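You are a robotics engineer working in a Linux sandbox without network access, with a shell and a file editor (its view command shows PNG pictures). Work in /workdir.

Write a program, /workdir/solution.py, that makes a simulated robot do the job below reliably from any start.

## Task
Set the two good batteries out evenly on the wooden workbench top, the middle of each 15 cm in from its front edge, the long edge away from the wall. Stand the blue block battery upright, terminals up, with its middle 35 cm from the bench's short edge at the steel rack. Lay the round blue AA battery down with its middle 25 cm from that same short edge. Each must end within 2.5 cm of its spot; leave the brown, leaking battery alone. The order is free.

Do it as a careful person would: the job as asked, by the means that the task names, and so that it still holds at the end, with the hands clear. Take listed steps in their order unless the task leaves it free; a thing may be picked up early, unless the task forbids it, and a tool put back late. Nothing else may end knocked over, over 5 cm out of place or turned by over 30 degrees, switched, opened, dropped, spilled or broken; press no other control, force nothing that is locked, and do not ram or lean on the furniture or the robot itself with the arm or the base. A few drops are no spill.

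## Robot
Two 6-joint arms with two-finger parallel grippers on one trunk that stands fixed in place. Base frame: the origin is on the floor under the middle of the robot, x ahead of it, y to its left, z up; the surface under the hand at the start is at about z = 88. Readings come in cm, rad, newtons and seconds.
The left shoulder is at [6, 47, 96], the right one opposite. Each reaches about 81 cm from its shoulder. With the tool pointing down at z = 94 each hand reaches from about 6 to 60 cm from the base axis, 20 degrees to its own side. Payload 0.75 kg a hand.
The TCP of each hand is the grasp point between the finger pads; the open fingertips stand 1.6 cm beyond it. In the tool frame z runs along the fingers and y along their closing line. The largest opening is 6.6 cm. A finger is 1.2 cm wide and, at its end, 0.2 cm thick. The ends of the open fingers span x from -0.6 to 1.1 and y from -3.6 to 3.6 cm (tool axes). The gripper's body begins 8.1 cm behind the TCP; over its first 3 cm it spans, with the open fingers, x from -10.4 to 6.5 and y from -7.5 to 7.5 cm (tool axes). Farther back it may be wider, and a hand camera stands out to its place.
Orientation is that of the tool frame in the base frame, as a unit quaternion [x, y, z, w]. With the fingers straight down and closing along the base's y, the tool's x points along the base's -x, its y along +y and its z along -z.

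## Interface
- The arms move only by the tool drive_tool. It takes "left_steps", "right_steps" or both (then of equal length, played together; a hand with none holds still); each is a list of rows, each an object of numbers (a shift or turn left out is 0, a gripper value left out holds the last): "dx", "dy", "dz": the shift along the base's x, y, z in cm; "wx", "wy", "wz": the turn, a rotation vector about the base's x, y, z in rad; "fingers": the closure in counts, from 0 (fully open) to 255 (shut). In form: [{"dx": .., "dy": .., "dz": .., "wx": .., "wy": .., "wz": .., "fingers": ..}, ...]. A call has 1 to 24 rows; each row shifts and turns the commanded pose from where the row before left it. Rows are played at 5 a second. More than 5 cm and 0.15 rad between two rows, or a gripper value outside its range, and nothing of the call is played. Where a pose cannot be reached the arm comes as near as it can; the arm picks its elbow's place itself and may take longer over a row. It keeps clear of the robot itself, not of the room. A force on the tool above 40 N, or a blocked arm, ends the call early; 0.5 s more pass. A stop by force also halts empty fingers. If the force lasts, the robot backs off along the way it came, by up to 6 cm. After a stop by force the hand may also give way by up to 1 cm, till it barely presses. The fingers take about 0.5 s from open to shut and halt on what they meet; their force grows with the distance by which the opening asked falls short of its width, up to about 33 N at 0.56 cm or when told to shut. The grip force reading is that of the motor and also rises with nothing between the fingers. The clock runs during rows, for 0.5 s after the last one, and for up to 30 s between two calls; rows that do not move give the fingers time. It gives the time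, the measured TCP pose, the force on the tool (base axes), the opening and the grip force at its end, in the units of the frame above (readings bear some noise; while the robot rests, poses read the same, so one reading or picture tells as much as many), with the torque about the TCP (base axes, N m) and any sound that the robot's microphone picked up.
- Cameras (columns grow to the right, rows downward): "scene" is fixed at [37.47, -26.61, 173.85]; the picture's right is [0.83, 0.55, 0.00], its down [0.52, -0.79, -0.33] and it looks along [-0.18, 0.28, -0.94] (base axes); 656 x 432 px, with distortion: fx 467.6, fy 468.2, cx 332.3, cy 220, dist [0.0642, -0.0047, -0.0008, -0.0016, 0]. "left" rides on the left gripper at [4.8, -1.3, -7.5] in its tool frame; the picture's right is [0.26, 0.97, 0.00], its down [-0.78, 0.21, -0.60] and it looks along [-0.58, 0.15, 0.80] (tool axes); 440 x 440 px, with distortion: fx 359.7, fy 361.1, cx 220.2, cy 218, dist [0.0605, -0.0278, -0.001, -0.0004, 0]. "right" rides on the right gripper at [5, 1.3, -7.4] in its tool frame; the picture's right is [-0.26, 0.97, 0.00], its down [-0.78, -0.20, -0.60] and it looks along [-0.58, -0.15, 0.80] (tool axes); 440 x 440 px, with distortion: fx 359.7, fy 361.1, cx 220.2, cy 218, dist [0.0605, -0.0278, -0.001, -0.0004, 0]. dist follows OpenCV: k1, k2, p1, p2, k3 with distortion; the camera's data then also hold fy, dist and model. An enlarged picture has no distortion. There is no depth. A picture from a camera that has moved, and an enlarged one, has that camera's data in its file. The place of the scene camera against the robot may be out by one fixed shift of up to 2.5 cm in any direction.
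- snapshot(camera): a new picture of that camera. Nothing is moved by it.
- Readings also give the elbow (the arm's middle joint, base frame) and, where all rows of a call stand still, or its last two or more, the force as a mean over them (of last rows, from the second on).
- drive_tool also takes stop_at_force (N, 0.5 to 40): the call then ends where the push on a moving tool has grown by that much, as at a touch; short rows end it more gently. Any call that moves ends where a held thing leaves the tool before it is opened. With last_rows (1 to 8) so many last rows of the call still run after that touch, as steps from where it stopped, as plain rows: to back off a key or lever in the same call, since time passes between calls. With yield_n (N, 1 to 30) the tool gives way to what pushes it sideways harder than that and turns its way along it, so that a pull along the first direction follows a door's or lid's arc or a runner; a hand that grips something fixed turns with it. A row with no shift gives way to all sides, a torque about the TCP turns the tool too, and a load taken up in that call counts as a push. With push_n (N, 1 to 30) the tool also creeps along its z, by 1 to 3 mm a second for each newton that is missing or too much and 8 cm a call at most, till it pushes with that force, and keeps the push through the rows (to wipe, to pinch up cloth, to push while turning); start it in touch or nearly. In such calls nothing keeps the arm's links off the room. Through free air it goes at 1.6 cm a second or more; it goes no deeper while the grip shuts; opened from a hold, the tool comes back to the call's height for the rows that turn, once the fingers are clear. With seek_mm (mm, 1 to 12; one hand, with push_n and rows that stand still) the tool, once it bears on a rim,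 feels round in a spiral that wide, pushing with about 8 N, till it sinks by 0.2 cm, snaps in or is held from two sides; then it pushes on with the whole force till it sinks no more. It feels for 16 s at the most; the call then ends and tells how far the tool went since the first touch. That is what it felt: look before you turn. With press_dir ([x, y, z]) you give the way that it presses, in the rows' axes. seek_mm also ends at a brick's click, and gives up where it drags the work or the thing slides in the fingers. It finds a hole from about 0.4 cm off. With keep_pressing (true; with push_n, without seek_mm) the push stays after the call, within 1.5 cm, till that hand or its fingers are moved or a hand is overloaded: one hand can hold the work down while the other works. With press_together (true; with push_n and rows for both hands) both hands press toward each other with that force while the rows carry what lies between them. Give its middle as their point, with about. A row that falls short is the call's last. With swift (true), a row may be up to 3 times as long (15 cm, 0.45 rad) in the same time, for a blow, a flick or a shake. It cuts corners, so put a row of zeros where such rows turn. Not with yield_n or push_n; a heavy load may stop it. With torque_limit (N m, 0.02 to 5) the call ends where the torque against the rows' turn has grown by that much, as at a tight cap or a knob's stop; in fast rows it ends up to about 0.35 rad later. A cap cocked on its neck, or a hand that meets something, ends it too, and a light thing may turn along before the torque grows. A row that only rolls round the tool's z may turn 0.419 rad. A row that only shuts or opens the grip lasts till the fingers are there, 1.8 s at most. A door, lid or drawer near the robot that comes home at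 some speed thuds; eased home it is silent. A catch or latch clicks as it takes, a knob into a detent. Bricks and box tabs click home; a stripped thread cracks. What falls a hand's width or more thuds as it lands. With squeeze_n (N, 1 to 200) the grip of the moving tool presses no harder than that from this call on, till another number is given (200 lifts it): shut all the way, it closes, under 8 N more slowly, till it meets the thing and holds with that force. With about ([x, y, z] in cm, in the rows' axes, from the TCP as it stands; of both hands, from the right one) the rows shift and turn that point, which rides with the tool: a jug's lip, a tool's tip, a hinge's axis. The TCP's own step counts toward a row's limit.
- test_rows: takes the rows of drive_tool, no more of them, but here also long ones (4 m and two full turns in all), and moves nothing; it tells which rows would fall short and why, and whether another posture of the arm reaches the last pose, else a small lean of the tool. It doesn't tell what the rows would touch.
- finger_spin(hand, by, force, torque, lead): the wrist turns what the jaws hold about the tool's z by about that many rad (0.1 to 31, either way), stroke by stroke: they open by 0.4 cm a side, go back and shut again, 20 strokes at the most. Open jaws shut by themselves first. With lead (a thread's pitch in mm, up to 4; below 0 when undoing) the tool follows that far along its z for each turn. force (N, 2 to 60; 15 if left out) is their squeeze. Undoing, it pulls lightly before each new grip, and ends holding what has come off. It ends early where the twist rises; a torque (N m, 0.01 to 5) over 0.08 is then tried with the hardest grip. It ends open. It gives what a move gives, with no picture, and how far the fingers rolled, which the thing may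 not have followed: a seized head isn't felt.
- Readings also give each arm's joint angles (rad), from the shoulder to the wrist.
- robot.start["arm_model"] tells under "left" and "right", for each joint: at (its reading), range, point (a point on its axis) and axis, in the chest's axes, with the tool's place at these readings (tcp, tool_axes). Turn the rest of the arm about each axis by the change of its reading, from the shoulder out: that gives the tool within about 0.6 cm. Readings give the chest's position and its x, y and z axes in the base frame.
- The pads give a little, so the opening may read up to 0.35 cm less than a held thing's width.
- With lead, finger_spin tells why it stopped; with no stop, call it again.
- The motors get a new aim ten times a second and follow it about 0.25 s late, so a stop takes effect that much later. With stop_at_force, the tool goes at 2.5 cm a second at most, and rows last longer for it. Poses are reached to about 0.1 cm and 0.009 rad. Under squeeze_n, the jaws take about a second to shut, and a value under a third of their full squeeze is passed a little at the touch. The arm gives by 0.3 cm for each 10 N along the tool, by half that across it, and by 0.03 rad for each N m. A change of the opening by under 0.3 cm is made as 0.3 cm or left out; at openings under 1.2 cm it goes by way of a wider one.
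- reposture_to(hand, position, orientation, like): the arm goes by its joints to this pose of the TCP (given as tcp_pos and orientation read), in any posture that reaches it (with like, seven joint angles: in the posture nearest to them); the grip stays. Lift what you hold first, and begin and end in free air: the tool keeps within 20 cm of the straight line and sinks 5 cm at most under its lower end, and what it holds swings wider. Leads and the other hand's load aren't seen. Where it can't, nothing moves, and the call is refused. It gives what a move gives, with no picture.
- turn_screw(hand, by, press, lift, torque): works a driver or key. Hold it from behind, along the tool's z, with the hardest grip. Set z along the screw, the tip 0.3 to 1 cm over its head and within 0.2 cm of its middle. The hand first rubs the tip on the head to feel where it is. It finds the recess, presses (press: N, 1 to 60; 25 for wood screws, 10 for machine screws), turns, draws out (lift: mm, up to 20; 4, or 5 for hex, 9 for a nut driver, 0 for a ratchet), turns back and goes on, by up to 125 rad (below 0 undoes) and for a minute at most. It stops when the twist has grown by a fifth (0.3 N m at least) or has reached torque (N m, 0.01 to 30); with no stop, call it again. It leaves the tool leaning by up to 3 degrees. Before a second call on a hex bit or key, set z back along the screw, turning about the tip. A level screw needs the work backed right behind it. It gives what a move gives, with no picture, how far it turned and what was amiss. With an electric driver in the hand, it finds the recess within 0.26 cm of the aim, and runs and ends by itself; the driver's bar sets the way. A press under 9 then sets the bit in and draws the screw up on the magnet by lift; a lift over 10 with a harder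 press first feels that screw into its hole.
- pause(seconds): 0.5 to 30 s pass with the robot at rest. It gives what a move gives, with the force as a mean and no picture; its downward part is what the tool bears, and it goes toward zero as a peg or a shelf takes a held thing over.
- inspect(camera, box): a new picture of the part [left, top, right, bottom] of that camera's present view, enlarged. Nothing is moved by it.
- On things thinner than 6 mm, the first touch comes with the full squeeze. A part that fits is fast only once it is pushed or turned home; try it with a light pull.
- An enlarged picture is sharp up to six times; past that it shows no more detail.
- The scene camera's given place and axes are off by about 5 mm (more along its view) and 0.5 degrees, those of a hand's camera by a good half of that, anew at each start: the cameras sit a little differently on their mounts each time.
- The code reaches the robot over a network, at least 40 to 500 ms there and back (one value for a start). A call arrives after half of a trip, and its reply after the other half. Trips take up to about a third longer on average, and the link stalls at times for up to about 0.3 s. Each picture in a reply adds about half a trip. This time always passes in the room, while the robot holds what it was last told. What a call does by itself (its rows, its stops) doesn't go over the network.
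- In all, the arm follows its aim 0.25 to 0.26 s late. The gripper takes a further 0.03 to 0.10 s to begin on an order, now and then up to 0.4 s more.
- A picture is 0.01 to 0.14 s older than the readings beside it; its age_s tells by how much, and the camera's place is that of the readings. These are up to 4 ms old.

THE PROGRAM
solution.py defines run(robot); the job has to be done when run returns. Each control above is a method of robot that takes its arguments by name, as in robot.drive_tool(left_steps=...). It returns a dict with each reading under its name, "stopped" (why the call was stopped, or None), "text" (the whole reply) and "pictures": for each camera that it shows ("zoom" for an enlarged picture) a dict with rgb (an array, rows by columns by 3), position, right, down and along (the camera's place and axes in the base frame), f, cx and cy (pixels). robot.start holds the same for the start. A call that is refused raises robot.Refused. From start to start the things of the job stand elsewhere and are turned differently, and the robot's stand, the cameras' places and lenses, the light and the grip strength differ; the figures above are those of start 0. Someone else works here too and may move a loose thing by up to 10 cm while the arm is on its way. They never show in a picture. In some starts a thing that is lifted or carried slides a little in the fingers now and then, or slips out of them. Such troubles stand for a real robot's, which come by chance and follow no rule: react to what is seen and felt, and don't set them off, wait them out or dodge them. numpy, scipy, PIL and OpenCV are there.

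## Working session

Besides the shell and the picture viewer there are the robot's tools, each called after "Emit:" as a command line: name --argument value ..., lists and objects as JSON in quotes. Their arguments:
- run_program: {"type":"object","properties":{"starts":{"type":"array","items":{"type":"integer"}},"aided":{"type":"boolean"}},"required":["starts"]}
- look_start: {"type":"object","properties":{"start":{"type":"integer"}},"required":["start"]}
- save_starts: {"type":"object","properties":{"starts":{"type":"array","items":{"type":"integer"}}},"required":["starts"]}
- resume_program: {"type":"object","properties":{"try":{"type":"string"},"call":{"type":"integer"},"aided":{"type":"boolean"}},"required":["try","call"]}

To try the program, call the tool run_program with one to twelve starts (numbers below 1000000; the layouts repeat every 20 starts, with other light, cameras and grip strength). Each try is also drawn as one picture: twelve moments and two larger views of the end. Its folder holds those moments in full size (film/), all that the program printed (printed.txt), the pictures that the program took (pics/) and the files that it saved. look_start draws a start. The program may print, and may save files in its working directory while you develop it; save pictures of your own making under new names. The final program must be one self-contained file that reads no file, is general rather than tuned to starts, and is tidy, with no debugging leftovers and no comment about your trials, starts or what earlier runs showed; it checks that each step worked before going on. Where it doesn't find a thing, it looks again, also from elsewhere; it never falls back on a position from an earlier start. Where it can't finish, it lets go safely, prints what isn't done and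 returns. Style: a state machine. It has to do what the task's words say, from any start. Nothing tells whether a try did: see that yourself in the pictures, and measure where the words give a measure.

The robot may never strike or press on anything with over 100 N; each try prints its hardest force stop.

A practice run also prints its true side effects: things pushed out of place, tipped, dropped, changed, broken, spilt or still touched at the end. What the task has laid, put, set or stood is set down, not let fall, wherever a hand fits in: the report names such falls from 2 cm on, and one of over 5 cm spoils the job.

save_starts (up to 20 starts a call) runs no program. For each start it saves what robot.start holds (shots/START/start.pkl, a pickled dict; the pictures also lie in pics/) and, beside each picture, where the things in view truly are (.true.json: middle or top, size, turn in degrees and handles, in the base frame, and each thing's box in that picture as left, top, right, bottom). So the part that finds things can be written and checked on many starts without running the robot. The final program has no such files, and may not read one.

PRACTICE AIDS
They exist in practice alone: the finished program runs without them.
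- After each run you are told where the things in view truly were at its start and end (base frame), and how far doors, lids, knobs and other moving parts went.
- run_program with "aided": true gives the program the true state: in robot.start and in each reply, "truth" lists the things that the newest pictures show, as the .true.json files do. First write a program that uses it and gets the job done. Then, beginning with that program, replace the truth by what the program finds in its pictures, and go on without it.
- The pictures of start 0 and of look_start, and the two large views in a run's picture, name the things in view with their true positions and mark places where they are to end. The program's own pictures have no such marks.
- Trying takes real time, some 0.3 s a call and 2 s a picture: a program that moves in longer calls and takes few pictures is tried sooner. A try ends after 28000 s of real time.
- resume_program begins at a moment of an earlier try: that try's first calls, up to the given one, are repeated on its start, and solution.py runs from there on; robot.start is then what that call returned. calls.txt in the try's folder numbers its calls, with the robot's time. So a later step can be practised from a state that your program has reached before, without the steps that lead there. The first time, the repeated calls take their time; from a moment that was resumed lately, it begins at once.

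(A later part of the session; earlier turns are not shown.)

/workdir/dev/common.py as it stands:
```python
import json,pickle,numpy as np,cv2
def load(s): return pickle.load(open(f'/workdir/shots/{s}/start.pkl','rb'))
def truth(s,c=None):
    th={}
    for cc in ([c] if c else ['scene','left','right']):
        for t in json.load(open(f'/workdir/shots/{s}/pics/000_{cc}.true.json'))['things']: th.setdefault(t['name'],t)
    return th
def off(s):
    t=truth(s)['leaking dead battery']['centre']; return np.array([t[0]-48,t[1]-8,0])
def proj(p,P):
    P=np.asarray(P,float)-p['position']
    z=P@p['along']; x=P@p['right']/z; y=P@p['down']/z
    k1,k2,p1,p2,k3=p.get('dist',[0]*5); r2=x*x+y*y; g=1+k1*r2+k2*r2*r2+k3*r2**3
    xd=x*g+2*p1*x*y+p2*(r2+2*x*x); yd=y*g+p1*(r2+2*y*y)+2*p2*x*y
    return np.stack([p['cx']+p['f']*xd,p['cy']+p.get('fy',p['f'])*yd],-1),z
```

```bash
cd /workdir && cat parts/p1_*.py parts/p2_*.py parts/p3_*.py parts/p4_*.py
```

```text
"""Set the block battery and the AA battery out on the workbench.

The hand cameras survey the bench first. The wood grain in these pictures
calibrates both arms; the same pictures give the bench's edges and whatever
stands or hangs in the way. A state machine then finds, grips, carries and sets
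down one battery after the other, and measures the result before it ends.

Lengths are in cm, forces in N, angles in rad unless a name says otherwise.
Poses are 4 x 4 matrices in the base frame.
"""
import enum
import itertools
from collections import Counter
from dataclasses import dataclass, replace

import cv2
import numpy as np
from scipy import ndimage
from scipy.optimize import least_squares
from scipy.spatial import cKDTree
from scipy.spatial.transform import Rotation

# The job.
FROM_FRONT = 15.0
FROM_END = {"AA battery": 25.0, "block battery": 35.0}
TOLERANCE = 2.5
GOOD_ENOUGH = 1.0
EDGE_ROUNDING = 0.6     # the flat top begins this far inside the board's outline

# The robot.
BENCH_HEIGHT_GUESS = 88.0
FULL_OPENING = 6.6
TIP_LENGTH = 1.7
PAD_GIVE = 0.15
SAG = 1.2               # how far joint friction may leave a moving hand under its command
FRICTION_FORCE = 7.0    # what it adds to the force reading on the way down
UP = np.array([0.0, 0.0, 1.0])


class Trouble(Exception):
    """A step did not work out."""


# ------------------------------------------------------------------ geometry

def turn(axis, angle):
    """Rotation matrices about axis 0, 1 or 2, for one angle or an array of them."""
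    angle = np.asarray(angle, float)
    i, j = (axis + 1) % 3, (axis + 2) % 3
    matrix = np.zeros(angle.shape + (3, 3))
    matrix[..., axis, axis] = 1.0
    matrix[..., i, i] = matrix[..., j, j] = np.cos(angle)
    matrix[..., j, i] = np.sin(angle)
    matrix[..., i, j] = -matrix[..., j, i]
    return matrix


def frame(rotation, position):
    pose = np.zeros(np.shape(rotation)[:-2] + (4, 4))
    pose[..., :3, :3] = rotation
    pose[..., :3, 3] = position
    pose[..., 3, 3] = 1.0
    return pose


def apply(pose, points):
    return points @ np.swapaxes(pose[..., :3, :3], -1, -2) + pose[..., None, :3, 3]


def shifted(pose, shift):
    return frame(pose[..., :3, :3], pose[..., :3, 3] + shift)


def difference(start, end):
    """The shift and the rotation vector that lead from one pose to another."""
    rotation = Rotation.from_matrix(end[:3, :3] @ start[:3, :3].T)
    return end[:3, 3] - start[:3, 3], rotation.as_rotvec()


def moved(pose, shift, rotation_vector):
    rotation = Rotation.from_rotvec(rotation_vector).as_matrix()
    return frame(rotation @ pose[:3, :3], pose[:3, 3] + shift)


def between(start, end, fractions):
    """Poses on the straight way from one pose to another."""
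    shift, rotation = difference(start, end)
    turns = Rotation.from_rotvec(np.outer(fractions, rotation)).as_matrix()
    return frame(turns @ start[:3, :3], start[:3, 3] + np.outer(fractions, shift))


def hand_pose(position, yaw, lean=0.0, roll=0.0):
    """Fingers down, camera facing along yaw; lean swings the fingertips that way."""
    return frame(turn(2, yaw) @ turn(1, -lean) @ turn(0, roll) @ turn(1, np.pi), position)


def heading(vector):
    return np.arctan2(vector[1], vector[0])


def box_corners(half_sizes):
    return np.array(list(itertools.product((-1, 1), repeat=3))) * half_sizes


class Chain:
    """An arm's geometry. Its angles: swing, rise, fold, roll, bend and spin."""

    def __init__(self, model, chest):
        points = apply(chest, np.array(model["point"] + [model["tcp"]]))
        self.shoulder = points[1]
        self.upper, self.fore, self.hand = np.linalg.norm(
            points[[3, 5, 7]] - points[[1, 3, 5]], axis=1)
        roll, bend, spin = (model["range"][joint][1] for joint in (4, 5, 6))
        self.lowest = np.array([-np.pi, 0.22, 0.35, 0.9 - roll, 0.4, 0.15 - spin])
        self.highest = np.array([np.pi, 2.6, 2.6, roll - 0.9, bend - 0.08, spin - 0.15])

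    def links(self, angles):
        """Elbow, wrist and tool pose."""
        swing, rise, fold, roll, bend, spin = np.moveaxis(angles, -1, 0)
        axes = turn(2, swing) @ turn(1, -rise)
        elbow = self.shoulder + self.upper * axes[..., 0]
        axes = axes @ turn(1, fold)
        wrist = elbow + self.fore * axes[..., 0]
        axes = axes @ turn(0, roll) @ turn(1, bend) @ turn(0, spin) @ turn(1, np.pi / 2)
        return elbow, wrist, frame(axes, wrist + self.hand * axes[..., 2])

    def pose(self, angles):
        return self.links(angles)[2]

    def angles(self, pose):
        """The elbow-up posture; out of reach, the arm is stretched straight."""
        x, y, z = np.moveaxis(
            pose[..., :3, 3] - self.hand * pose[..., :3, 2] - self.shoulder, -1, 0)
        a, b = self.upper, self.fore
        cosine = (x * x + y * y + z * z - a * a - b * b) / (2 * a * b)
        fold = np.arccos(np.clip(cosine, -1, 1))
        swing = np.arctan2(y, x)
        rise = np.arctan2(z, np.hypot(x, y)) + np.arctan2(b * np.sin(fold), a + b * np.cos(fold))
        rest = turn(1, rise - fold) @ turn(2, -swing) @ pose[..., :3, :3] @ turn(1, -np.pi / 2)
        roll = np.arctan2(rest[..., 1, 0], -rest[..., 2, 0])
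        bend = np.arccos(np.clip(rest[..., 0, 0], -1, 1))
        spin = np.arctan2(rest[..., 0, 1], rest[..., 0, 2])
        return np.stack([swing, rise, fold, roll, bend, spin], -1)

    def margin(self, angles):
        """How far the posture is from the nearest joint limit."""
        return np.minimum(angles - self.lowest, self.highest - angles).min(-1)


# ---------------------------------------------------------------------- arms

def stations(*entries):
    return [hand_pose(entry[:3], *np.radians(entry[3:])) for entry in entries]


# Hand poses close to the robot: x, y, z, then yaw, lean and roll in degrees.
REST = dict(zip(("right", "left"), stations((21, -24, 106, 50, 5, 0), (21, 24, 106, -60, 10, 0))))
SURVEY = {
    "right": stations((20, -26, 108, 0, 0, 0), (20, -22, 124, 10, 45, 0), (21, -24, 100, 10, 20, 0),
                      (25, -22, 104, -40, -12, 0), (30, -17, 106, -90, -15, 0),
                      (31, -6, 102, -90, 10, 0), (27, -8, 102, 0, 0, 0), (26, -6, 104, 50, 5, 0),
                      (26, -14, 100, 15, 15, 20)),
    "left": stations((22, 28, 108, 0, 0, 0), (30, 16, 104, 45, -5, 0), (28, 20, 100, 0, 20, -15),
                     (30, 12, 102, -35, 0, 0), (32, 8, 100, -50, 25, 15), (33, 18, 106, -90, -10, 0),
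                     (40, 22, 122, -80, 45, 0), (24, 16, 124, -50, 45, 0)),
}


def camera_pose(picture):
    axes = np.column_stack([picture["right"], picture["down"], picture["along"]])
    return frame(Rotation.from_matrix(axes).as_matrix(), picture["position"])


class Arm:
    """One arm and its camera.

    `errors` holds the offsets of the six joints, the turn and the shift of the
    camera on its mount, and the shift of the shoulder. All poses that go in and
    out are corrected for them.
    """

    ERROR_SPREAD = np.r_[np.radians([1, 1, 1, 3, 3, 3, 0.4, 0.4, 0.4]), [0.35] * 3, [0.1] * 3]

    def __init__(self, robot, side):
        self.robot, self.side, self.reading = robot, side, robot.start
        chest = frame(np.transpose(robot.start["chest axes"]), robot.start["chest position"])
        self.chain = Chain(robot.start["arm_model"][side], chest)
        self.command = self.reported()
        self.mount = np.linalg.inv(self.command) @ camera_pose(robot.start["pictures"][side])
        self.errors = np.zeros(len(self.ERROR_SPREAD))
        self.finger_mask = None
        self.gripping = False

    def read(self, name):
        return self.reading[f"{self.side}_{name}"]

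    def reported(self):
        return frame(Rotation.from_quat(self.read("orientation")).as_matrix(), self.read("tcp_pos"))

    def tool(self, angles):
        pose = self.chain.pose(angles + self.errors[:6])
        pose[..., :3, 3] += self.errors[12:]
        return pose

    def lens(self):
        """The camera's pose in the tool frame."""
        return self.mount @ moved(np.eye(4), self.errors[9:12], self.errors[6:9])

    def angles(self, pose):
        pose = frame(pose[..., :3, :3], pose[..., :3, 3] - self.errors[12:])
        return self.chain.angles(pose) - self.errors[:6]

    def pose(self):
        return self.tool(self.chain.angles(self.reported()))

    def look(self):
        return View(self, self.robot.snapshot(camera=self.side)["pictures"][self.side])

    def drive(self, rows):
        for first in range(0, len(rows), 24):
            try:
                self.reading = self.robot.drive_tool(
                    **{f"{self.side}_steps": rows[first:first + 24]})
            except self.robot.Refused as refusal:
                self.command = self.reported()
                raise Trouble(f"the {self.side} arm refused a move: {refusal}")
            if self.reading["stopped"]:
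                self.command = self.reported()
                raise Trouble(f"the {self.side} arm stopped: {self.reading['stopped']}")

    def nudge(self, shift, rotation=(0.0, 0.0, 0.0), pace=1.0):
        """Shift and turn the commanded pose, starting and ending gently."""
        count = np.ceil(max(np.linalg.norm(shift) / 2.2, np.linalg.norm(rotation) / 0.093) / pace)
        shares = np.diff(-np.cos(np.linspace(0, np.pi, max(int(count), 2) + 1)) / 2)
        steps = np.outer(np.r_[shares, 0, 0], np.r_[shift, rotation]).tolist()
        self.command = moved(self.command, shift, rotation)
        self.drive([dict(zip(("dx", "dy", "dz", "wx", "wy", "wz"), step)) for step in steps])

    def move(self, pose, pace=1.0):
        self.nudge(*difference(self.command, self.chain.pose(self.angles(pose))), pace)

    def lower(self, pose, beyond=0.0):
        """Feel the way down to a pose, or a little beyond; tells whether the hand met something.

        The joints' friction holds the hand off its command and shows in the force
        reading. So each step starts from the measured pose, and a touch is a stall
        with more force than friction explains; an early one has to come twice.
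        """
        self.move(shifted(pose, 2.2 * UP), pace=0.25)
        friction, stalls = FRICTION_FORCE, 0
        for _ in range(24):
            shift, rotation = difference(self.pose(), pose)
            gap = -shift[2]
            if gap + beyond < 0.1:
                break
            step = 0.2 if stalls else min(gap + beyond, max(0.3, 0.4 * gap))
            if gap > 1.3 and not stalls:
                self.nudge(np.r_[shift[:2], -step], 0.8 * rotation)
            else:
                self.nudge(-step * UP)
            force, left = self.read("contact_force")[2], self.pose()[2, 3] - pose[2, 3]
            DEBUG("   low %.2f step %.2f short %.2f F %s err %s" % (gap, step, step - gap + left, self.read("contact_force"), np.round(difference(self.pose(), pose)[0], 2)))
            stalled = gap - left < step - 0.1
            stalls = stalls + 1 if stalled and force > friction + 3.0 else 0
            if stalls > (left > 0.3) or force > friction + 14.0:
                return True
            if not stalled and gap > 0.6:
                friction = max(friction, force)
        return False

    def set_opening(self, opening):
        """Move the fingers slowly, so that they neither knock nor fling anything."""
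        count = int(abs(opening - self.read("width")) / 0.5) + 1
        openings = np.linspace(self.read("width"), opening, count + 1)[1:]
        closures = np.clip(255 * (1 - openings / FULL_OPENING), 0, 255).round().tolist()
        self.gripping = opening == 0.0
        self.drive([{"fingers": closure} for closure in closures] + [{"dx": 0.0}] * 2)



# ------------------------------------------------------------------ pictures

def disc(radius):
    return cv2.getStructuringElement(cv2.MORPH_ELLIPSE, (2 * radius + 1,) * 2)


def grown(mask, radius):
    return cv2.dilate(mask.astype(np.uint8), disc(radius)) > 0


def shrunk(mask, radius):
    return ~grown(~mask, radius)


class View:
    """A picture of a hand camera, freed of distortion and sorted by colour."""

    def __init__(self, arm, picture):
        self.arm = arm
        self.angles = arm.chain.angles(camera_pose(picture) @ np.linalg.inv(arm.mount))
        self.optics = np.array([[picture["f"], 0, picture["cx"]],
                                [0, picture.get("fy", picture["f"]), picture["cy"]], [0, 0, 1]])
        distortion = np.array(picture.get("dist", np.zeros(5)), float)
        rgb = picture["rgb"].astype(np.float32)
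        self.rgb = cv2.undistort(rgb, self.optics, distortion)
        self.inside = cv2.undistort(np.ones_like(rgb[..., 0]), self.optics, distortion) > 0.999
        self.inside[[0, -1]] = self.inside[:, [0, -1]] = False

        red, green, blue = cv2.split(cv2.GaussianBlur(self.rgb, (0, 0), 1.0))
        self.brightness = red / np.percentile(red, 90)
        self.warmth = (red - blue) / (red + blue + 30)
        self.red = red > 1.55 * green + 12
        self.wood = ((self.brightness > 0.42) & (self.warmth > 0.02)
                     & (red < 1.4 * green) & self.inside)

    def tool(self):
        return self.arm.tool(self.angles)

    def camera(self):
        return self.tool() @ self.arm.lens()

    def projection(self):
        return self.optics @ np.linalg.inv(self.camera())[:3]

    def pixels(self, points):
        """Where points appear; those behind the camera fall outside the picture."""
        matrix = self.projection()
        image = points @ matrix[:, :3].T + matrix[:, 3]
        depth = image[..., 2:]
        return np.where(depth > 1.0, image[..., :2] / np.maximum(depth, 1.0), -1.0)

    def sample(self, image, points):
        """The image's values at these points, zero outside of the picture."""
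        height, width = image.shape[:2]
        column, row = np.moveaxis(np.rint(self.pixels(points)).astype(int), -1, 0)
        row, column = row.clip(0, height - 1), column.clip(0, width - 1)
        values = image[row, column]
        values[~self.inside[row, column]] = 0
        return values

    def rays(self, pixels):
        """Directions in the camera's frame."""
        return np.c_[pixels, np.ones(len(pixels))] @ np.linalg.inv(self.optics).T

    def on_plane(self, pixels, height):
        return meet_plane(self.camera(), self.rays(pixels), height)


def meet_plane(camera, rays, height):
    directions = np.einsum("...ij,...j->...i", camera[..., :3, :3], rays)
    origin = camera[..., :3, 3]
    return origin + directions * ((height - origin[..., 2]) / directions[..., 2])[..., None]


class TopView:
    """A grid on the bench plane: rows run along x, columns along y."""

    ORIGIN, EXTENT = np.array([10.0, -52.0]), np.array([58.0, 100.0])

    def __init__(self, height, cell):
        self.height, self.cell = height, cell
        self.shape = tuple(np.rint(self.EXTENT / cell).astype(int))

    def points(self, cells):
        cells = np.asarray(cells, float)
        return np.c_[self.ORIGIN + self.cell * cells, np.full(len(cells), self.height)]

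    def draw(self, view, image):
        to_plane = np.array([[0, self.cell, self.ORIGIN[0]], [self.cell, 0, self.ORIGIN[1]],
                             [0, 0, self.height], [0, 0, 1]])
        matrix = view.projection() @ to_plane
        top = cv2.warpPerspective(image.astype(np.float32), matrix, self.shape[::-1],
                                  flags=cv2.INTER_LINEAR | cv2.WARP_INVERSE_MAP)
        rows, columns = np.ogrid[:self.shape[0], :self.shape[1]]
        top[matrix[2, 0] * columns + matrix[2, 1] * rows + matrix[2, 2] < 1.0] = 0
        return top
```

```bash
cd /workdir && cat parts/p5_*.py parts/p6_*.py parts/p7_*.py
```

```text
# --------------------------------------------------------------- calibration

def grain(view, top):
    """The wood's fine pattern seen from above, and where it is visible."""
    visible = (top.draw(view, shrunk(view.wood, 4)) > 0.99).astype(np.float32)
    shade = top.draw(view, np.log(view.rgb[..., 1] + view.rgb[..., 2] + 10)) * visible

    def smooth(width):
        sigma = width / top.cell
        return (cv2.GaussianBlur(shade, (0, 0), sigma)
                / (cv2.GaussianBlur(visible, (0, 0), sigma) + 1e-6))

    return (smooth(0.08) - smooth(0.4)) * visible, visible


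def peak_offset(before, at, after):
    return 0.5 * (before - after) / min(before - 2 * at + after, -1e-9)


def find_patch(patch, area):
    """The patch's shift from the middle of the area, or None if it is not there."""
    score = cv2.matchTemplate(area, patch, cv2.TM_CCOEFF_NORMED)
    row, column = np.unravel_index(score.argmax(), score.shape)
    last = len(score) - 1
    if score[row, column] < 0.55 or min(row, column) == 0 or max(row, column) == last:
        return None
    return np.array([row + peak_offset(*score[row - 1:row + 2, column]),
                     column + peak_offset(*score[row, column - 1:column + 2])]) - last / 2


def match_grain(views, height, cell, search):
    """Pairs of sightings of the same bit of wood: view numbers, rays and their spread."""
    top = TopView(height, cell)
    half, reach = round(1.6 / cell), round(search / cell)
    patterns, visible = zip(*(grain(view, top) for view in views))
    shown = np.array([cv2.blur(mask, (2 * half + 1,) * 2) for mask in visible]) > 0.97
    eyes = np.array([view.camera()[:3, 3] for view in views])
    border = half + reach
    sightings, spreads = [], []
    for cell_at in itertools.product(*(range(border, size - border, 3 * half // 2)
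                                       for size in top.shape)):
        row, column = cell_at
        pixel_size = (((eyes - top.points([cell_at])) ** 2).sum(1)
                      / (eyes[:, 2] - height) / views[0].optics[0, 0])
        seen = [k for k in np.argsort(pixel_size) if shown[k, row, column] and pixel_size[k] < 0.25]
        for other in seen[1:]:
            shift = find_patch(
                patterns[seen[0]][row - half:row + half + 1, column - half:column + half + 1],
                patterns[other][row - border:row + border + 1, column - border:column + border + 1])
            if shift is not None:
                sightings += [(seen[0], row, column), (other, *(cell_at + shift))]
                spreads.append(0.04 + 0.5 * pixel_size[other])
    if len(spreads) < 100:
        raise Trouble("too little of the bench top is in view")
    sightings = np.array(sightings)
    numbers, rays = sightings[:, 0].astype(int), np.zeros((len(sightings), 3))
    for number, view in enumerate(views):
        own = numbers == number
        rays[own] = view.rays(view.pixels(top.points(sightings[own, 1:])))
    return numbers, rays, np.array(spreads)


def adjust(arms, views, height, numbers, rays, spreads):
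    """Fit the arms' errors and the bench height so that the sightings agree."""
    prior = np.r_[np.tile(Arm.ERROR_SPREAD, len(arms)), 2.0]
    angles = np.array([view.angles for view in views])

    def gaps(scaled):
        values = scaled * prior
        cameras = np.zeros((len(views), 4, 4))
        for arm, errors in zip(arms, np.split(values[:-1], len(arms))):
            arm.errors = errors
            own = [view.arm is arm for view in views]
            cameras[own] = arm.tool(angles[own]) @ arm.lens()
        spots = meet_plane(cameras[numbers], rays, BENCH_HEIGHT_GUESS + values[-1])[:, :2]
        return (spots[::2] - spots[1::2]) / spreads[:, None]

    scaled = np.r_[np.concatenate([arm.errors for arm in arms]), height - BENCH_HEIGHT_GUESS] / prior
    for _ in range(10):
        gap = gaps(scaled)
        size = np.linalg.norm(gap, axis=1)
        weight = np.repeat(0.3 / (1 + (size / max(1.0, np.median(size))) ** 2) ** 2, 2)
        slope = np.column_stack([(gaps(scaled + step) - gap).ravel() / 1e-3
                                 for step in 1e-3 * np.eye(len(scaled))])
        scaled = scaled - np.linalg.solve(slope.T * weight @ slope + np.eye(len(scaled)),
                                          slope.T * weight @ gap.ravel() + scaled)
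    agree = np.linalg.norm(gaps(scaled), axis=1) < 2.0
    return BENCH_HEIGHT_GUESS + scaled[-1] * prior[-1], agree


def calibrate(arms, views, height):
    """Calibrate the arms on the wood grain, coarse to fine; gives the bench's height."""
    for cell, search in ((0.16, 5.0), (0.1, 1.2)):
        numbers, rays, spreads = match_grain(views, height, cell, search)
        height, agree = adjust(arms, views, height, numbers, rays, spreads)
    if agree.mean() < 0.8:
        raise Trouble("the pictures of the bench top do not agree")
    return height



# --------------------------------------------------------------------- bench

@dataclass
class Bench:
    """The bench top. Its axes start at the front corner by the rack."""

    pose: np.ndarray

    @property
    def height(self):
        return self.pose[2, 3]

    def point(self, from_front, from_end):
        return (self.pose @ [from_front, from_end, 0.0, 1.0])[:3]

    def spot(self, kind):
        return self.point(FROM_FRONT, FROM_END[kind.name])

    def local(self, points):
        """Distances from the front edge, from the rack's end and above the top."""
        return (points - self.pose[:3, 3]) @ self.pose[:3, :3]


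def edge_evidence(views, top, axis):
    """Where the wood ends towards the robot (axis 0) or towards the rack (axis 1).

    Only cameras on the inner side count: they cannot see the board's side face.
    """
    total, gap = np.zeros(top.shape, np.float32), round(0.3 / top.cell)
    places = top.ORIGIN[axis] + top.cell * np.indices(top.shape)[axis]
    for view in views:
        usable = top.draw(view, shrunk(view.inside & ~view.arm.finger_mask, 2)) > 0.99
        usable &= places < view.camera()[axis, 3] - 0.5
        colour = cv2.GaussianBlur(np.log(top.draw(view, view.rgb) + 10), (0, 0), 1.0)
        step = np.roll(colour, -gap, axis) - np.roll(colour, gap, axis)
        contrast = np.clip(step[..., 0] + 2 * (step[..., 0] - step[..., 2]).clip(0), 0, 0.35)
        wood = np.roll(top.draw(view, view.wood) > 0.5, -2 * gap, axis)
        total += contrast * (wood & np.roll(usable, -gap, axis) & np.roll(usable, gap, axis))
    return total / 0.35


def find_bench(views, height):
    """The two square edges that the pictures support best."""
    top = TopView(height, 0.1)
    evidence = [edge_evidence(views, top, axis) for axis in (0, 1)]
    cells = [(top.points(np.argwhere(image > 0.5)), image[image > 0.5]) for image in evidence]

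    def best_edges(angle):
        edges = []
        for axis, (points, weights) in enumerate(cells):
            bins = np.rint(points @ turn(2, angle)[:, axis] / top.cell).astype(int) + 1000
            votes = ndimage.gaussian_filter1d(np.bincount(bins, weights, 2000), 2.5)
            edges.append(((votes.argmax() - 1000) * top.cell, votes.max() * top.cell))
        return np.array(edges)

    angle = max(np.radians(np.arange(-15, 15, 0.15)), key=lambda a: best_edges(a)[:, 1].sum())
    offsets, lengths = best_edges(angle).T
    if lengths.min() < 15:
        raise Trouble("the bench's edges are not in view")
    return Bench(frame(turn(2, angle), turn(2, angle) @ np.r_[offsets + EDGE_ROUNDING, height]))


def learn_finger_mask(arm, views):
    """The open fingers are what stays dark in all of the camera's pictures."""
    brightest = np.max([view.brightness for view in views if view.arm is arm], axis=0)
    arm.finger_mask = grown(brightest < 0.45, 3)


# ----------------------------------------------------------------- batteries

def rings(radius, levels, middles=((0.0, 0.0),)):
    around = np.linspace(0, 2 * np.pi, 16, endpoint=False)
    return np.array([[x + radius * np.cos(a), y + radius * np.sin(a), z]
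                     for x, y in middles for z in levels for a in around])


@dataclass(frozen=True, eq=False)
class Kind:
    """A battery type. Its z axis runs along it, to the terminals or the metal cap."""

    name: str
    half_sizes: np.ndarray
    blue_body: np.ndarray
    metal: np.ndarray
    metal_only_from_front: bool
    rest_axes: tuple
    stands: bool


AA = Kind("AA battery", np.array([0.72, 0.72, 2.5]), rings(0.68, (-2.5, 1.17)),
          rings(0.3, (1.6, 2.1)), metal_only_from_front=False, rest_axes=(0, 2), stands=False)
BLOCK = Kind("block battery", np.array([1.3, 0.88, 2.4]),
             box_corners([1.23, 0.8, 2.16]) - 0.12 * UP,
             rings(0.15, (2.25,), ((-0.63, 0.0), (0.63, 0.0))),
             metal_only_from_front=True, rest_axes=(0, 1, 2), stands=True)
KINDS = (AA, BLOCK)
RESTING = (turn(1, -np.pi / 2), turn(0, np.pi / 2), np.eye(3))
DIRECTIONS = turn(2, np.linspace(0, 2 * np.pi, 24, endpoint=False))[:, :2, 0]
GOOD_FIT = 0.2


@dataclass(frozen=True, eq=False)
class Battery:
    kind: Kind
    pose: np.ndarray
    misfit: float = 0.0

    @property
    def middle(self):
        return self.pose[:3, 3]

    @property
    def rest_axis(self):
        return int(np.abs(self.pose[2, :3]).argmax())

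    @property
    def half_height(self):
        return self.kind.half_sizes[self.rest_axis]

    @property
    def right_way_up(self):
        return self.pose[2, 2] > 0.9 if self.kind.stands else abs(self.pose[2, 2]) < 0.3

    def distance(self, point):
        return np.linalg.norm((self.middle - point)[:2])

    def corners(self):
        return apply(self.pose, box_corners(self.kind.half_sizes))

    def core(self):
        """Points along its length."""
        return apply(self.pose, np.outer(np.linspace(-2.1, 2.1, 5), UP))

    def flipped(self):
        """The same blue body with the metal at its other end."""
        pose = self.pose @ frame(turn(0, np.pi), 2 * self.kind.blue_body.mean(0))
        pose[2, 3] = self.middle[2]
        return replace(self, pose=pose)


class Blob:
    """A blue patch in a picture.

    Glossy faces mirror the wood, and fingers may hide a part. So the battery's
    outline lies between two bounds: the blue, and all around it that is no wood.
    """

    def __init__(self, view, blue, place):
        self.view, self.place, self.projection = view, place, view.projection()
        self.pixel_size = (self.projection @ np.r_[place, 1])[2] / view.optics[0, 0]
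        self.area = blue.sum() * self.pixel_size ** 2

        distance = cv2.distanceTransform((~blue).astype(np.uint8), cv2.DIST_L2, 3) * self.pixel_size
        around = (distance > 0.5) & (distance < 1.5)
        wood = around & view.wood
        self.on_wood = wood.sum() > 0.25 * around.sum()
        level = np.median(view.brightness[wood]) if wood.any() else 1.0
        self.wood_warmth = np.median(view.warmth[wood]) if wood.any() else 0.15
        no_wood = (view.brightness < 0.72 * level) | (view.warmth < 0.02) | ~view.inside
        labels, _ = ndimage.label(no_wood & (distance < 3.0))
        self.least, self.most = self.extent(blue), self.extent(np.isin(labels, labels[blue]))
        cut_off = grown(~view.inside, 1) & grown(blue, 2)
        if cut_off.any():
            self.most[self.extent(cut_off) > self.least - 10] = np.inf
        self.trust = 0.3 / (1 + ((self.most - self.least) * self.pixel_size / 0.7) ** 2)

    @staticmethod
    def extent(mask):
        return (np.argwhere(mask)[:, ::-1] @ DIRECTIONS.T).max(0) + 0.5

    def misfit(self, points):
        """How far the outline of these points lies off the patch, in each direction."""
        image = points @ self.projection[:, :3].T + self.projection[:, 3]
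        extent = (image[:, :2] / image[:, 2:] @ DIRECTIONS.T).max(0)
        beyond = extent - np.clip(extent, self.least, self.most)
        return (beyond + self.trust * (extent - self.least)) * self.pixel_size

    def metal(self, battery):
        """For each visible point of the battery's metal end, whether it looks grey."""
        view, points = self.view, apply(battery.pose, battery.kind.metal)
        sight = view.camera()[:3, 3] - battery.middle
        if (battery.kind.metal_only_from_front
                and sight @ battery.pose[:3, 2] < 0.2 * np.linalg.norm(sight)):
            return np.zeros(0, bool)
        warmth = view.sample(view.warmth, points[view.sample(~view.arm.finger_mask, points)])
        return (warmth > -0.06) & (warmth < self.wood_warmth - 0.05)


def blue_patches(view, bridge):
    """The blue parts of a picture; those less than two `bridge` pixels apart count as one."""
    cores = grown(shrunk((view.warmth < -0.09) & (view.rgb[..., 2] > 35) & view.inside, 1), 1)
    blue = grown(cores, 2) & (view.warmth < -0.04)
    labels, count = ndimage.label(grown(blue, bridge))
    return [blue & (labels == label) for label in range(1, count + 1)]


def blue_blobs(view, bench):
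    """The blue patches of a battery's size that lie on the bench."""
    blobs = []
    for patch in blue_patches(view, round(100 / (view.camera()[2, 3] - bench.height) - 1.5)):
        middle = np.argwhere(patch)[:, ::-1].mean(0, keepdims=True)
        place = view.on_plane(middle, bench.height + 1.5)[0]
        from_front, from_end, _ = bench.local(place)
        if -3 < from_front < 50 and -3 < from_end < 110 and (view.pixels(place) > 0).all():
            blobs.append(Blob(view, patch, place))
    return [blob for blob in blobs if blob.on_wood and 1.0 < blob.area < 24.0]


def fit_outline(kind, pose_of, start, blobs):
    """The battery whose outline suits the patches best, among the poses pose_of(values)."""
    def misfits(values):
        points = apply(pose_of(values), kind.blue_body)
        return np.concatenate([blob.misfit(points) for blob in blobs])

    fit = least_squares(misfits, start, method="lm", max_nfev=80)
    return Battery(kind, pose_of(fit.x), float(np.sqrt(np.mean(fit.fun ** 2))))


def refit(battery, blobs):
    """The battery, shifted and turned on the bench to where the patches show it."""
    def pose_of(values):
        return moved(battery.pose, [values[0], values[1], 0], values[2] * UP)

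    return fit_outline(battery.kind, pose_of, np.zeros(3), blobs)


def found_again(battery, view, bench):
    """The battery as this view shows it, if it is still in its place; otherwise None."""
    for blob in blue_blobs(view, bench):
        if battery.distance(blob.place) < 3.0:
            seen = refit(battery, [blob])
            shift, rotation = difference(battery.pose, seen.pose)
            DEBUG("  again %.2f" % seen.misfit, np.round(shift[:2], 2), np.degrees(rotation[2]).round(1))
            if seen.misfit < GOOD_FIT and np.linalg.norm(shift) < 0.8 and abs(rotation[2]) < 0.35:
                return seen
    return None


def blue_between_fingers(view):
    corridor = np.zeros(view.inside.shape, np.uint8)
    ends = view.pixels(apply(view.tool(), np.array([[0.0, 0.0, -1.5], [1.0, 0.0, 2.5]])))
    cv2.line(corridor, *np.rint(ends).astype(int).tolist(), 1, 50)
    patches = [blue for blue in blue_patches(view, 4) if corridor[blue].sum() > 100]
    return np.any(patches + [np.zeros_like(view.inside)], axis=0)


def slid_in_hand(battery, view):
    """The held battery, if the view shows that it slid or swivelled between the pads."""
    blue, axes = blue_between_fingers(view), view.tool()[:3, :3]
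    if not blue.any():
        return None
    blob = Blob(view, blue, battery.middle)
    blob.trust = 0.3 * np.isfinite(blob.most)

    def pose_of(values):
        across, along, down, swivel = np.r_[values, 0, 0, 0][:4]
        return moved(battery.pose, axes @ [along, across, down], swivel * axes[:, 1])

    unmoved = fit_outline(battery.kind, pose_of, [0.0], [blob])
    slid = min((fit_outline(battery.kind, pose_of, [0.0, 0.0, down, swivel], [blob])
                for down in (0.0, 2.0) for swivel in (0.0, 0.4, -0.4)), key=lambda fit: fit.misfit)
    shift, rotation = difference(battery.pose, slid.pose)
    DEBUG("  hand %.2f %.2f" % (unmoved.misfit, slid.misfit), np.r_[shift @ axes, np.degrees(rotation @ axes[:, 1])].round(1))
    likely = -4.0 < shift[2] < 0.3 and np.linalg.norm(rotation) < 1.2
    return slid if likely and slid.misfit < min(0.1, unmoved.misfit - 0.15) else None


def metal_evidence(battery, blobs):
    grey = np.concatenate([blob.metal(battery) for blob in blobs])
    return grey.mean() - 0.25 if len(grey) else 0.0


def identify(blobs, height):
    """Which battery these patches show, and how it rests."""
    place = np.mean([blob.place[:2] for blob in blobs], axis=0)
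    guesses = [Battery(kind, frame(turn(2, yaw) @ RESTING[axis],
                                   [*place, height + kind.half_sizes[axis]]))
               for kind in KINDS for axis in kind.rest_axes for yaw in np.radians([0, 60, 120])]
    best = min((refit(guess, blobs) for guess in guesses), key=lambda battery: battery.misfit)
    return max((best, best.flipped()), key=lambda battery: metal_evidence(battery, blobs))


def sightings(views, bench):
    """The patches in these views, grouped by place; at most one of each view in a group."""
    groups = []
    blobs = [blob for view in views for blob in blue_blobs(view, bench)]
    for blob in sorted(blobs, key=lambda blob: blob.pixel_size):
        near = [group for group in groups if np.linalg.norm(group[0].place - blob.place) < 3.0]
        if not near:
            groups.append([blob])
        elif all(other.view is not blob.view for other in near[0]):
            near[0].append(blob)
    return groups
```

```bash
cd /workdir && cat parts/p8_*.py parts/p9_*.py; cat dev/off.py dev/runsum.py dev/build.sh dev/ed.py dev/pics.py
```

```text
# ----------------------------------------------------------------- obstacles

def red_things(views, height):
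    """Points that fill the bin and the lamp: what looks red from wherever it is seen."""
    grid = np.moveaxis(np.mgrid[15:75, -45:45, 1:50], 0, -1) + height * UP
    red, other = np.zeros((2,) + grid.shape[:3])
    sight, bare = np.zeros(grid.shape), np.zeros(grid.shape[:2], bool)
    for view in views:
        is_red = grown(view.red, 2)
        seen, rays = view.sample(is_red, grid), grid - view.camera()[:3, 3]
        red += seen
        sight += seen[..., None] * rays / np.linalg.norm(rays, axis=-1, keepdims=True)
        other += view.sample(~is_red & ~view.arm.finger_mask & (view.brightness > 0.3), grid)
        bare |= view.sample(view.wood, grid[:, :, 0])
    standing = grown((red[:, :, 0] > 0) & ~bare, 1)[..., None]
    hanging = (grid[..., 2] > height + 22) & (np.linalg.norm(sight, axis=-1) < 0.956 * red)
    solid = (red > 0) & (other <= 0.34 * red) & (standing | hanging)
    labels, _ = ndimage.label(solid)
    solid &= np.bincount(labels.ravel())[labels] > 300
    solid[..., :-2] |= solid[..., 2:].copy()        # undersides are out of sight
    return grid[solid]


class Clutter:
    """Where low things lie: spots that did not show wood the last times they were seen."""

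    def __init__(self, bench):
        self.bench, self.top = bench, TopView(bench.height + 0.6, 0.4)
        self.strikes = np.zeros(self.top.shape, int)

    def add(self, view):
        covered = self.top.draw(view, ~view.wood & view.inside & ~view.arm.finger_mask) > 0.9
        by_battery = grown(self.top.draw(view, view.warmth < -0.09) > 0.5, 4)
        self.strikes[covered & ~by_battery] += 1
        self.strikes[self.top.draw(view, view.wood) > 0.5] = 0

    def points(self):
        labels, _ = ndimage.label(self.strikes >= 2, np.ones((3, 3)))
        things = (labels > 0) & (np.bincount(labels.ravel())[labels] >= 8)
        points = self.top.points(np.argwhere(things))
        points = points[self.bench.local(points)[:, :2].min(1) > 1.5]
        return np.r_[points, points + UP]


# Spheres that enclose a finger (y counts from its pad) and the hand: x, y, z, radius.
FINGER = np.array([[0.2, 0.2, 1.0, 0.7], [0.2, 0.5, -0.4, 1.0], [0, 1.0, -2.4, 1.6], [0, 1.6, -5, 2.5]])
HAND = np.array([[0, -5.5, -9, 2.5], [0, 0, -9, 3.0], [0, 5.5, -9, 2.5], [5, 0, -8.5, 2.7],
                 [4, 0, -12, 3.0], [-7.5, 0, -13, 3.5], [0, 0, -13, 4.5], [0, 0, -17, 3.8]])
LINK_RADIUS = 4.0
LOAD_RADIUS = 2.0       # leaves room for a battery to slide


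def spheres(arm, poses, opening, load=None):
    """Middles and radii of the fingers, the hand, a load given in tool axes and the forearm."""
    finger = FINGER + [0, opening / 2, 0, 0]
    parts = [finger, finger * [1, -1, 1, 1], HAND]
    if load is not None:
        parts.append(np.c_[load, np.full(len(load), LOAD_RADIUS)])
    parts = np.vstack(parts)
    elbow, wrist, _ = arm.chain.links(arm.angles(poses) + arm.errors[:6])
    forearm = np.linspace(wrist, elbow, 8, axis=-2)
    return (np.concatenate([apply(poses, parts[:, :3]), forearm], -2),
            np.r_[parts[:, 3], [LINK_RADIUS] * 8])


class Space:
    """The room that an arm has among the obstacles."""

    AMPLE = 4.0

    def __init__(self, arm, height, points):
        self.arm, self.height, self.tree = arm, height, cKDTree(points)

    def clearance(self, poses, opening, load=None, tips_on_bench=False):
        """The least gap at each pose; far below zero for a pose that is out of reach."""
        gap = np.full(len(poses), -99.0)
        reachable = self.arm.chain.margin(self.arm.angles(poses)) > 0
        if reachable.any():
            middles, radii = spheres(self.arm, poses[reachable], opening, load)
            nearest = self.tree.query(middles, distance_upper_bound=radii.max() + self.AMPLE)[0]
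            above = middles[..., 2] - self.height
            if tips_on_bench:
                above[:, :2 * len(FINGER)] = np.inf
            gap[reachable] = (np.minimum(nearest, above) - radii).min(-1).clip(max=self.AMPLE)
        return gap

    def has_room(self, batteries):
        """For each battery, whether it touches no obstacle."""
        return np.array([self.tree.query(battery.core())[0].min() for battery in batteries]) > 1.8

    def travel_clearance(self, poses, opening, load=None):
        """The same on the move, when the hand may sag below its command."""
        sagged = self.clearance(shifted(poses, -SAG * UP), opening, load)
        gap = self.clearance(poses, opening, load)
        return np.where(sagged > -99, np.minimum(gap, sagged), gap)

    def route(self, start, end, opening, load=None):
        """The poses to pass on the plainest way that is clear, or None."""
        def raised(pose, level):
            return shifted(pose, max(level - pose[2, 3], 0.0) * UP)

        home, level = REST[self.arm.side], max(start[2, 3], end[2, 3])
        halfway = between(start, end, [0.5])[0]
        aside = turn(2, heading(end[:3, 3] - start[:3, 3]))[:, 1]
        routes = [[]] + [[shifted(halfway, by * aside)] for by in (4, -4, 8, -8)]
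        routes += [[raised(start, level + by), raised(end, level + by)] for by in (0, 1.5, 3.5, 7)]
        for stop in (raised(frame(home[:3, :3], halfway[:3, 3]), level), home):
            routes += [[stop], [raised(start, level + 3), stop, raised(end, level + 3)]]

        at_start, at_end = self.travel_clearance(np.array([start, end]), opening, load)
        wanted, gaps = min(1.8, at_start, at_end) - 0.3, []
        for stops in routes:
            poses = np.concatenate([between(a, b, np.linspace(0, 1, 25)[1:])
                                    for a, b in zip([start] + stops, stops + [end])])
            leaps = np.abs(np.diff(self.arm.angles(poses), axis=0)).max()
            gaps.append(self.travel_clearance(poses, opening, load).min() if leaps < 1 else -99.0)
            if gaps[-1] >= max(wanted, -1.0):
                return stops + [end]
        if max(gaps) < min(0.0, max(at_start, -2.0) - 0.3):
            return None
        return routes[int(np.argmax(gaps))] + [end]


# ------------------------------------------------------------------ planning

LEANS = np.radians([0, 12, -12, 24, -24, 35, -35, 45, -45, 55, -55])
YAWS = np.radians(np.arange(-180, 180, 15))
FINGER_GAP = 1.3        # between each pad and the battery on the way down and up
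HOVER = 3.0             # of the fingertips over the battery
CARRY = 3.8             # of the battery over the bench


@dataclass(frozen=True, eq=False)
class Transfer:
    """One way to grip a battery and to set it down elsewhere."""

    space: Space
    width: float
    battery: Battery
    grip: np.ndarray
    goal: Battery
    release: np.ndarray
    cost: float

    @property
    def arm(self):
        return self.space.arm

    @property
    def opening(self):
        return self.width + 2 * FINGER_GAP

    def carried(self, tool):
        """The battery when the hand that holds it is at this pose."""
        return Battery(self.battery.kind, tool @ np.linalg.inv(self.grip) @ self.battery.pose)

    def load(self):
        return self.carried(np.eye(4)).core()

    def has_way(self):
        ends = shifted(np.array([self.grip, self.release]), CARRY * UP)
        return self.space.route(*ends, self.width, self.load()) is not None

    def regripped(self, battery, grip):
        """The same transfer when the battery sits otherwise in the hand."""
        transfer = replace(self, battery=battery, grip=grip)
        exact = self.goal.pose @ np.linalg.inv(battery.pose) @ grip
        for release in between(exact, self.release, [0.0, 0.5, 1.0]):
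            carried = transfer.carried(release)
            release = shifted(release, np.r_[(self.goal.middle - carried.middle)[:2],
                                             self.space.height - carried.corners()[:, 2].min()])
            poses = np.array([release, shifted(release, 2.2 * UP)])
            if self.space.clearance(poses, self.opening, tips_on_bench=True).min() > 0.2:
                return replace(transfer, release=release)
        return transfer


def grip_pose(battery, yaw, lean):
    """The pads on the battery's middle, as far as the bench lets the fingertips go."""
    pose = hand_pose(battery.middle, yaw, lean)
    room = (battery.half_height - 0.25 - 0.7 * abs(np.sin(lean))) / np.cos(lean)
    return shifted(pose, -max(TIP_LENGTH - room, 0.2) * pose[:3, 2])


def over(pose, battery):
    """The pose drawn back along the fingers until their tips are clear of the battery."""
    rise = battery.middle[2] + battery.half_height + HOVER + TIP_LENGTH - pose[..., 2, 3]
    return shifted(pose, pose[..., :3, 2] * (rise / pose[..., 2, 2])[..., None])


def effort(space, poses, battery, opening):
    """What speaks against coming down to these poses; infinite where it cannot be done."""
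    high = over(poses, battery)
    gap = np.min([space.clearance(poses, opening, tips_on_bench=True),
                  space.clearance(shifted(poses, CARRY * UP), opening),
                  space.clearance(high, FULL_OPENING)], axis=0)
    angles = space.arm.angles(poses)
    margin = np.minimum(space.arm.chain.margin(angles), space.arm.chain.margin(space.arm.angles(high)))
    lean = np.arccos(np.clip(-poses[:, 2, 2], -1, 1))
    cost = (3.0 * lean + 1.5 * (2.5 - gap).clip(0) ** 2 + 10 * (0.3 - margin).clip(0)
            + 0.3 * np.abs(angles[:, 5]) + 3.0 * (0.8 - angles[:, 2]).clip(0))
    return np.where((gap > 0.3) & (margin > 0.05), cost, np.inf)


def grips(space, battery):
    """The hand poses that can take the battery across its length: width, lean, pose and cost."""
    for axis, side, lean in itertools.product({0, 1} - {battery.rest_axis}, (1, -1), LEANS):
        width = 2 * battery.kind.half_sizes[axis]
        pose = grip_pose(battery, heading(battery.pose[:3, axis]) + side * np.pi / 2, lean)
        cost = effort(space, pose[None], battery, width + 2 * FINGER_GAP)[0] + 0.6 * width
        if np.isfinite(cost):
            yield width, lean, pose, cost


def transfers(spaces, battery, spots, wanted):
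    """The ways to bring a battery to one of the spots so that wanted(battery) holds, best first."""
    found = []
    for space in spaces:
        for (width, lean, grip, grip_cost), pitch, spot in itertools.product(
                grips(space, battery), (0.0, np.pi / 2, -np.pi / 2), spots):
            held = np.linalg.inv(grip) @ battery.pose
            releases = hand_pose(np.zeros(3), YAWS, lean + pitch)
            turned = Battery(battery.kind, releases[0] @ held)
            if abs(lean + pitch) > LEANS.max() + 0.01 or not wanted(turned):
                continue
            releases = shifted(releases, spot + turned.half_height * UP - (releases @ held)[:, :3, 3])
            goals = [Battery(battery.kind, pose) for pose in releases @ held]
            twist = np.abs(space.arm.angles(releases)[:, 5] - space.arm.angles(grip)[5])
            costs = grip_cost + effort(space, releases, goals[0], width + 2 * FINGER_GAP) + 0.5 * twist
            found += [Transfer(space, width, battery, grip, goals[k], releases[k], costs[k])
                      for k in np.flatnonzero(np.isfinite(costs) & space.has_room(goals))]
    return sorted(found, key=lambda transfer: transfer.cost)


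def direct_transfer(spaces, battery, spots):
    """The best way to put the battery on one of the spots the right way up, or None."""
    options = transfers(spaces, battery, spots, lambda goal: goal.right_way_up)
    return next(filter(Transfer.has_way, options[:20]), None)


def relay_transfer(spaces, battery, stopovers, spot):
    """A way to put the battery where a second grip can finish the job, or None."""
    options = {}
    for option in transfers(spaces, battery, stopovers, lambda goal: goal.pose[2, 2] > -0.5):
        outcome = np.r_[option.goal.middle, 1.2 * option.goal.pose[:3, 2]].round()
        options.setdefault(tuple(outcome), option)
    pairs = [(first, direct_transfer(spaces, first.goal, [spot]))
             for first in list(options.values())[:40] if first.has_way()]
    pairs = [(first, first.cost + second.cost) for first, second in pairs if second]
    return min(pairs, key=lambda pair: pair[1], default=[None])[0]


def viewpoints(space, target, distance):
    """Clear poses from which the hand camera looks at a point, the handiest first."""
    arm = space.arm
    turns = np.concatenate([hand_pose(np.zeros(3), YAWS, lean)
                            for lean in np.radians([0, -15, 15, 30])])
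    cameras = turns @ arm.lens()
    poses = shifted(turns, target - distance * cameras[:, :3, 2] - cameras[:, :3, 3])
    gap = space.travel_clearance(poses, FULL_OPENING)
    angles = arm.angles(poses)
    cost = (np.linalg.norm(angles - arm.angles(arm.pose()), axis=1) + 0.5 * np.abs(angles[:, 5])
            + 2.0 * np.arccos(np.clip(-poses[:, 2, 2], -1, 1)) + (space.AMPLE - gap))
    return [poses[k] for k in np.argsort(cost) if gap[k] > 2.0 and arm.chain.margin(angles[k]) > 0.1]


def bearing_between(pose, other):
    """The angle between the directions that the camera faces at two hand poses."""
    return abs(np.angle(np.exp(1j * (heading(pose[:3, 1]) - heading(other[:3, 1])))))


import sys,glob,pickle,types,time,numpy as np,os
from common import truth,off
from mont import mont
np.set_printoptions(precision=2,suppress=True,linewidth=220)
S=types.ModuleType('S'); sys.modules['S']=S
exec(compile(''.join(open(f).read() for f in sorted(glob.glob('/workdir/parts/p*.py'))),'/workdir/dev/all.py','exec'),S.__dict__)
open('/workdir/dev/all.py','w').write(''.join(open(f).read() for f in sorted(glob.glob('/workdir/parts/p*.py'))))
def session(run):
    L=pickle.load(open(f'/workdir/runs/{run}/log.pkl','rb'))
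    rob=types.SimpleNamespace(start=L[0]); arms={h:S.Arm(rob,h) for h in('right','left')}
    views=[S.View(arms[c],p) for r in L[1:] for c,p in r['pictures'].items() if c!='scene']
    return L,arms,views
STARTS=[0,1,2,3,5,7,8,9,10,13,16,18]
def calibrated(s):
    L,arms,views=session(f'006_start{s}')
    h,e=pickle.load(open(f'cal_{s}.pkl','rb'))
    for k in arms: arms[k].errors=e[k]; S.learn_finger_mask(arms[k],views)
    return L,arms,views,h
S.DEBUG=lambda *a:None
import re
def replay(run):
    D=pickle.load(open(f'/workdir/runs/{run}/log.pkl','rb')); L=D['log']
    job=S.Job(types.SimpleNamespace(start=L[0][2])); job.bench=S.Bench(D['bench'])
    for a,e,m in zip(job.arms,D['errors'],D['masks']): a.errors=e; a.finger_mask=m
    arms={a.side:a for a in job.arms}
    def view(i): c=L[i][1]['camera']; return S.View(arms[c],L[i][2]['pictures'][c])
    return job,L,view,open(f'/workdir/runs/{run}/dbg.txt').read()
import sys,glob,re
for d in sorted(glob.glob(f'/workdir/runs/{sys.argv[1]}_start*'),key=lambda d:int(d.split('start')[-1])):
    t=open(d+'/dbg.txt').read()
    g=lambda p:re.findall(p,t)
    print(d.split('start')[-1],'grips',len(g('STATE GRIP')),'finds',len(g('STATE FIND')),'via',len(g('via')),'lift',g(r'lifted (\S+)'),g(r'arrived (\S+)'),'touch',g(r'set err \[ *\S+ +\S+ +(\S+)'),'worstfit',max(g(r"', \d, (\d\.\d+)")),'again',max(g(r'again (\S+)')or['-']),[x[:90] for x in g(r'(?:PRINT|STOP) (.*)') if 'is in its' not in x])
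cd /workdir; cat parts/p*.py dev/devtail.py > solution.py
def sub(f,a,b):
    f='/workdir/parts/'+f; s=open(f).read(); assert s.count(a)==1,(f,a,s.count(a)); open(f,'w').write(s.replace(a,b))
def between(f,a,b,new):
    f='/workdir/parts/'+f; s=open(f).read(); i=s.index(a); j=s.index(b,i) if b else len(s); open(f,'w').write(s[:i]+new+s[j:])
import sys,pickle,numpy as np
from mont import mont
run=sys.argv[1]; D=pickle.load(open(f'/workdir/runs/{run}/log.pkl','rb')); L=D['log']
a,b=int(sys.argv[2]),int(sys.argv[3]); sc=float(sys.argv[4]) if len(sys.argv)>4 else .5
ims=[];lab=[]
for i,(n,k,o) in enumerate(L):
    if n=='snapshot' and a<=i<=b: ims.append(o['pictures'][k['camera']]['rgb']); lab.append(f"{i}{k['camera'][0]}")
mont(ims,int(1400/(440*sc)),sc,labels=lab)
```

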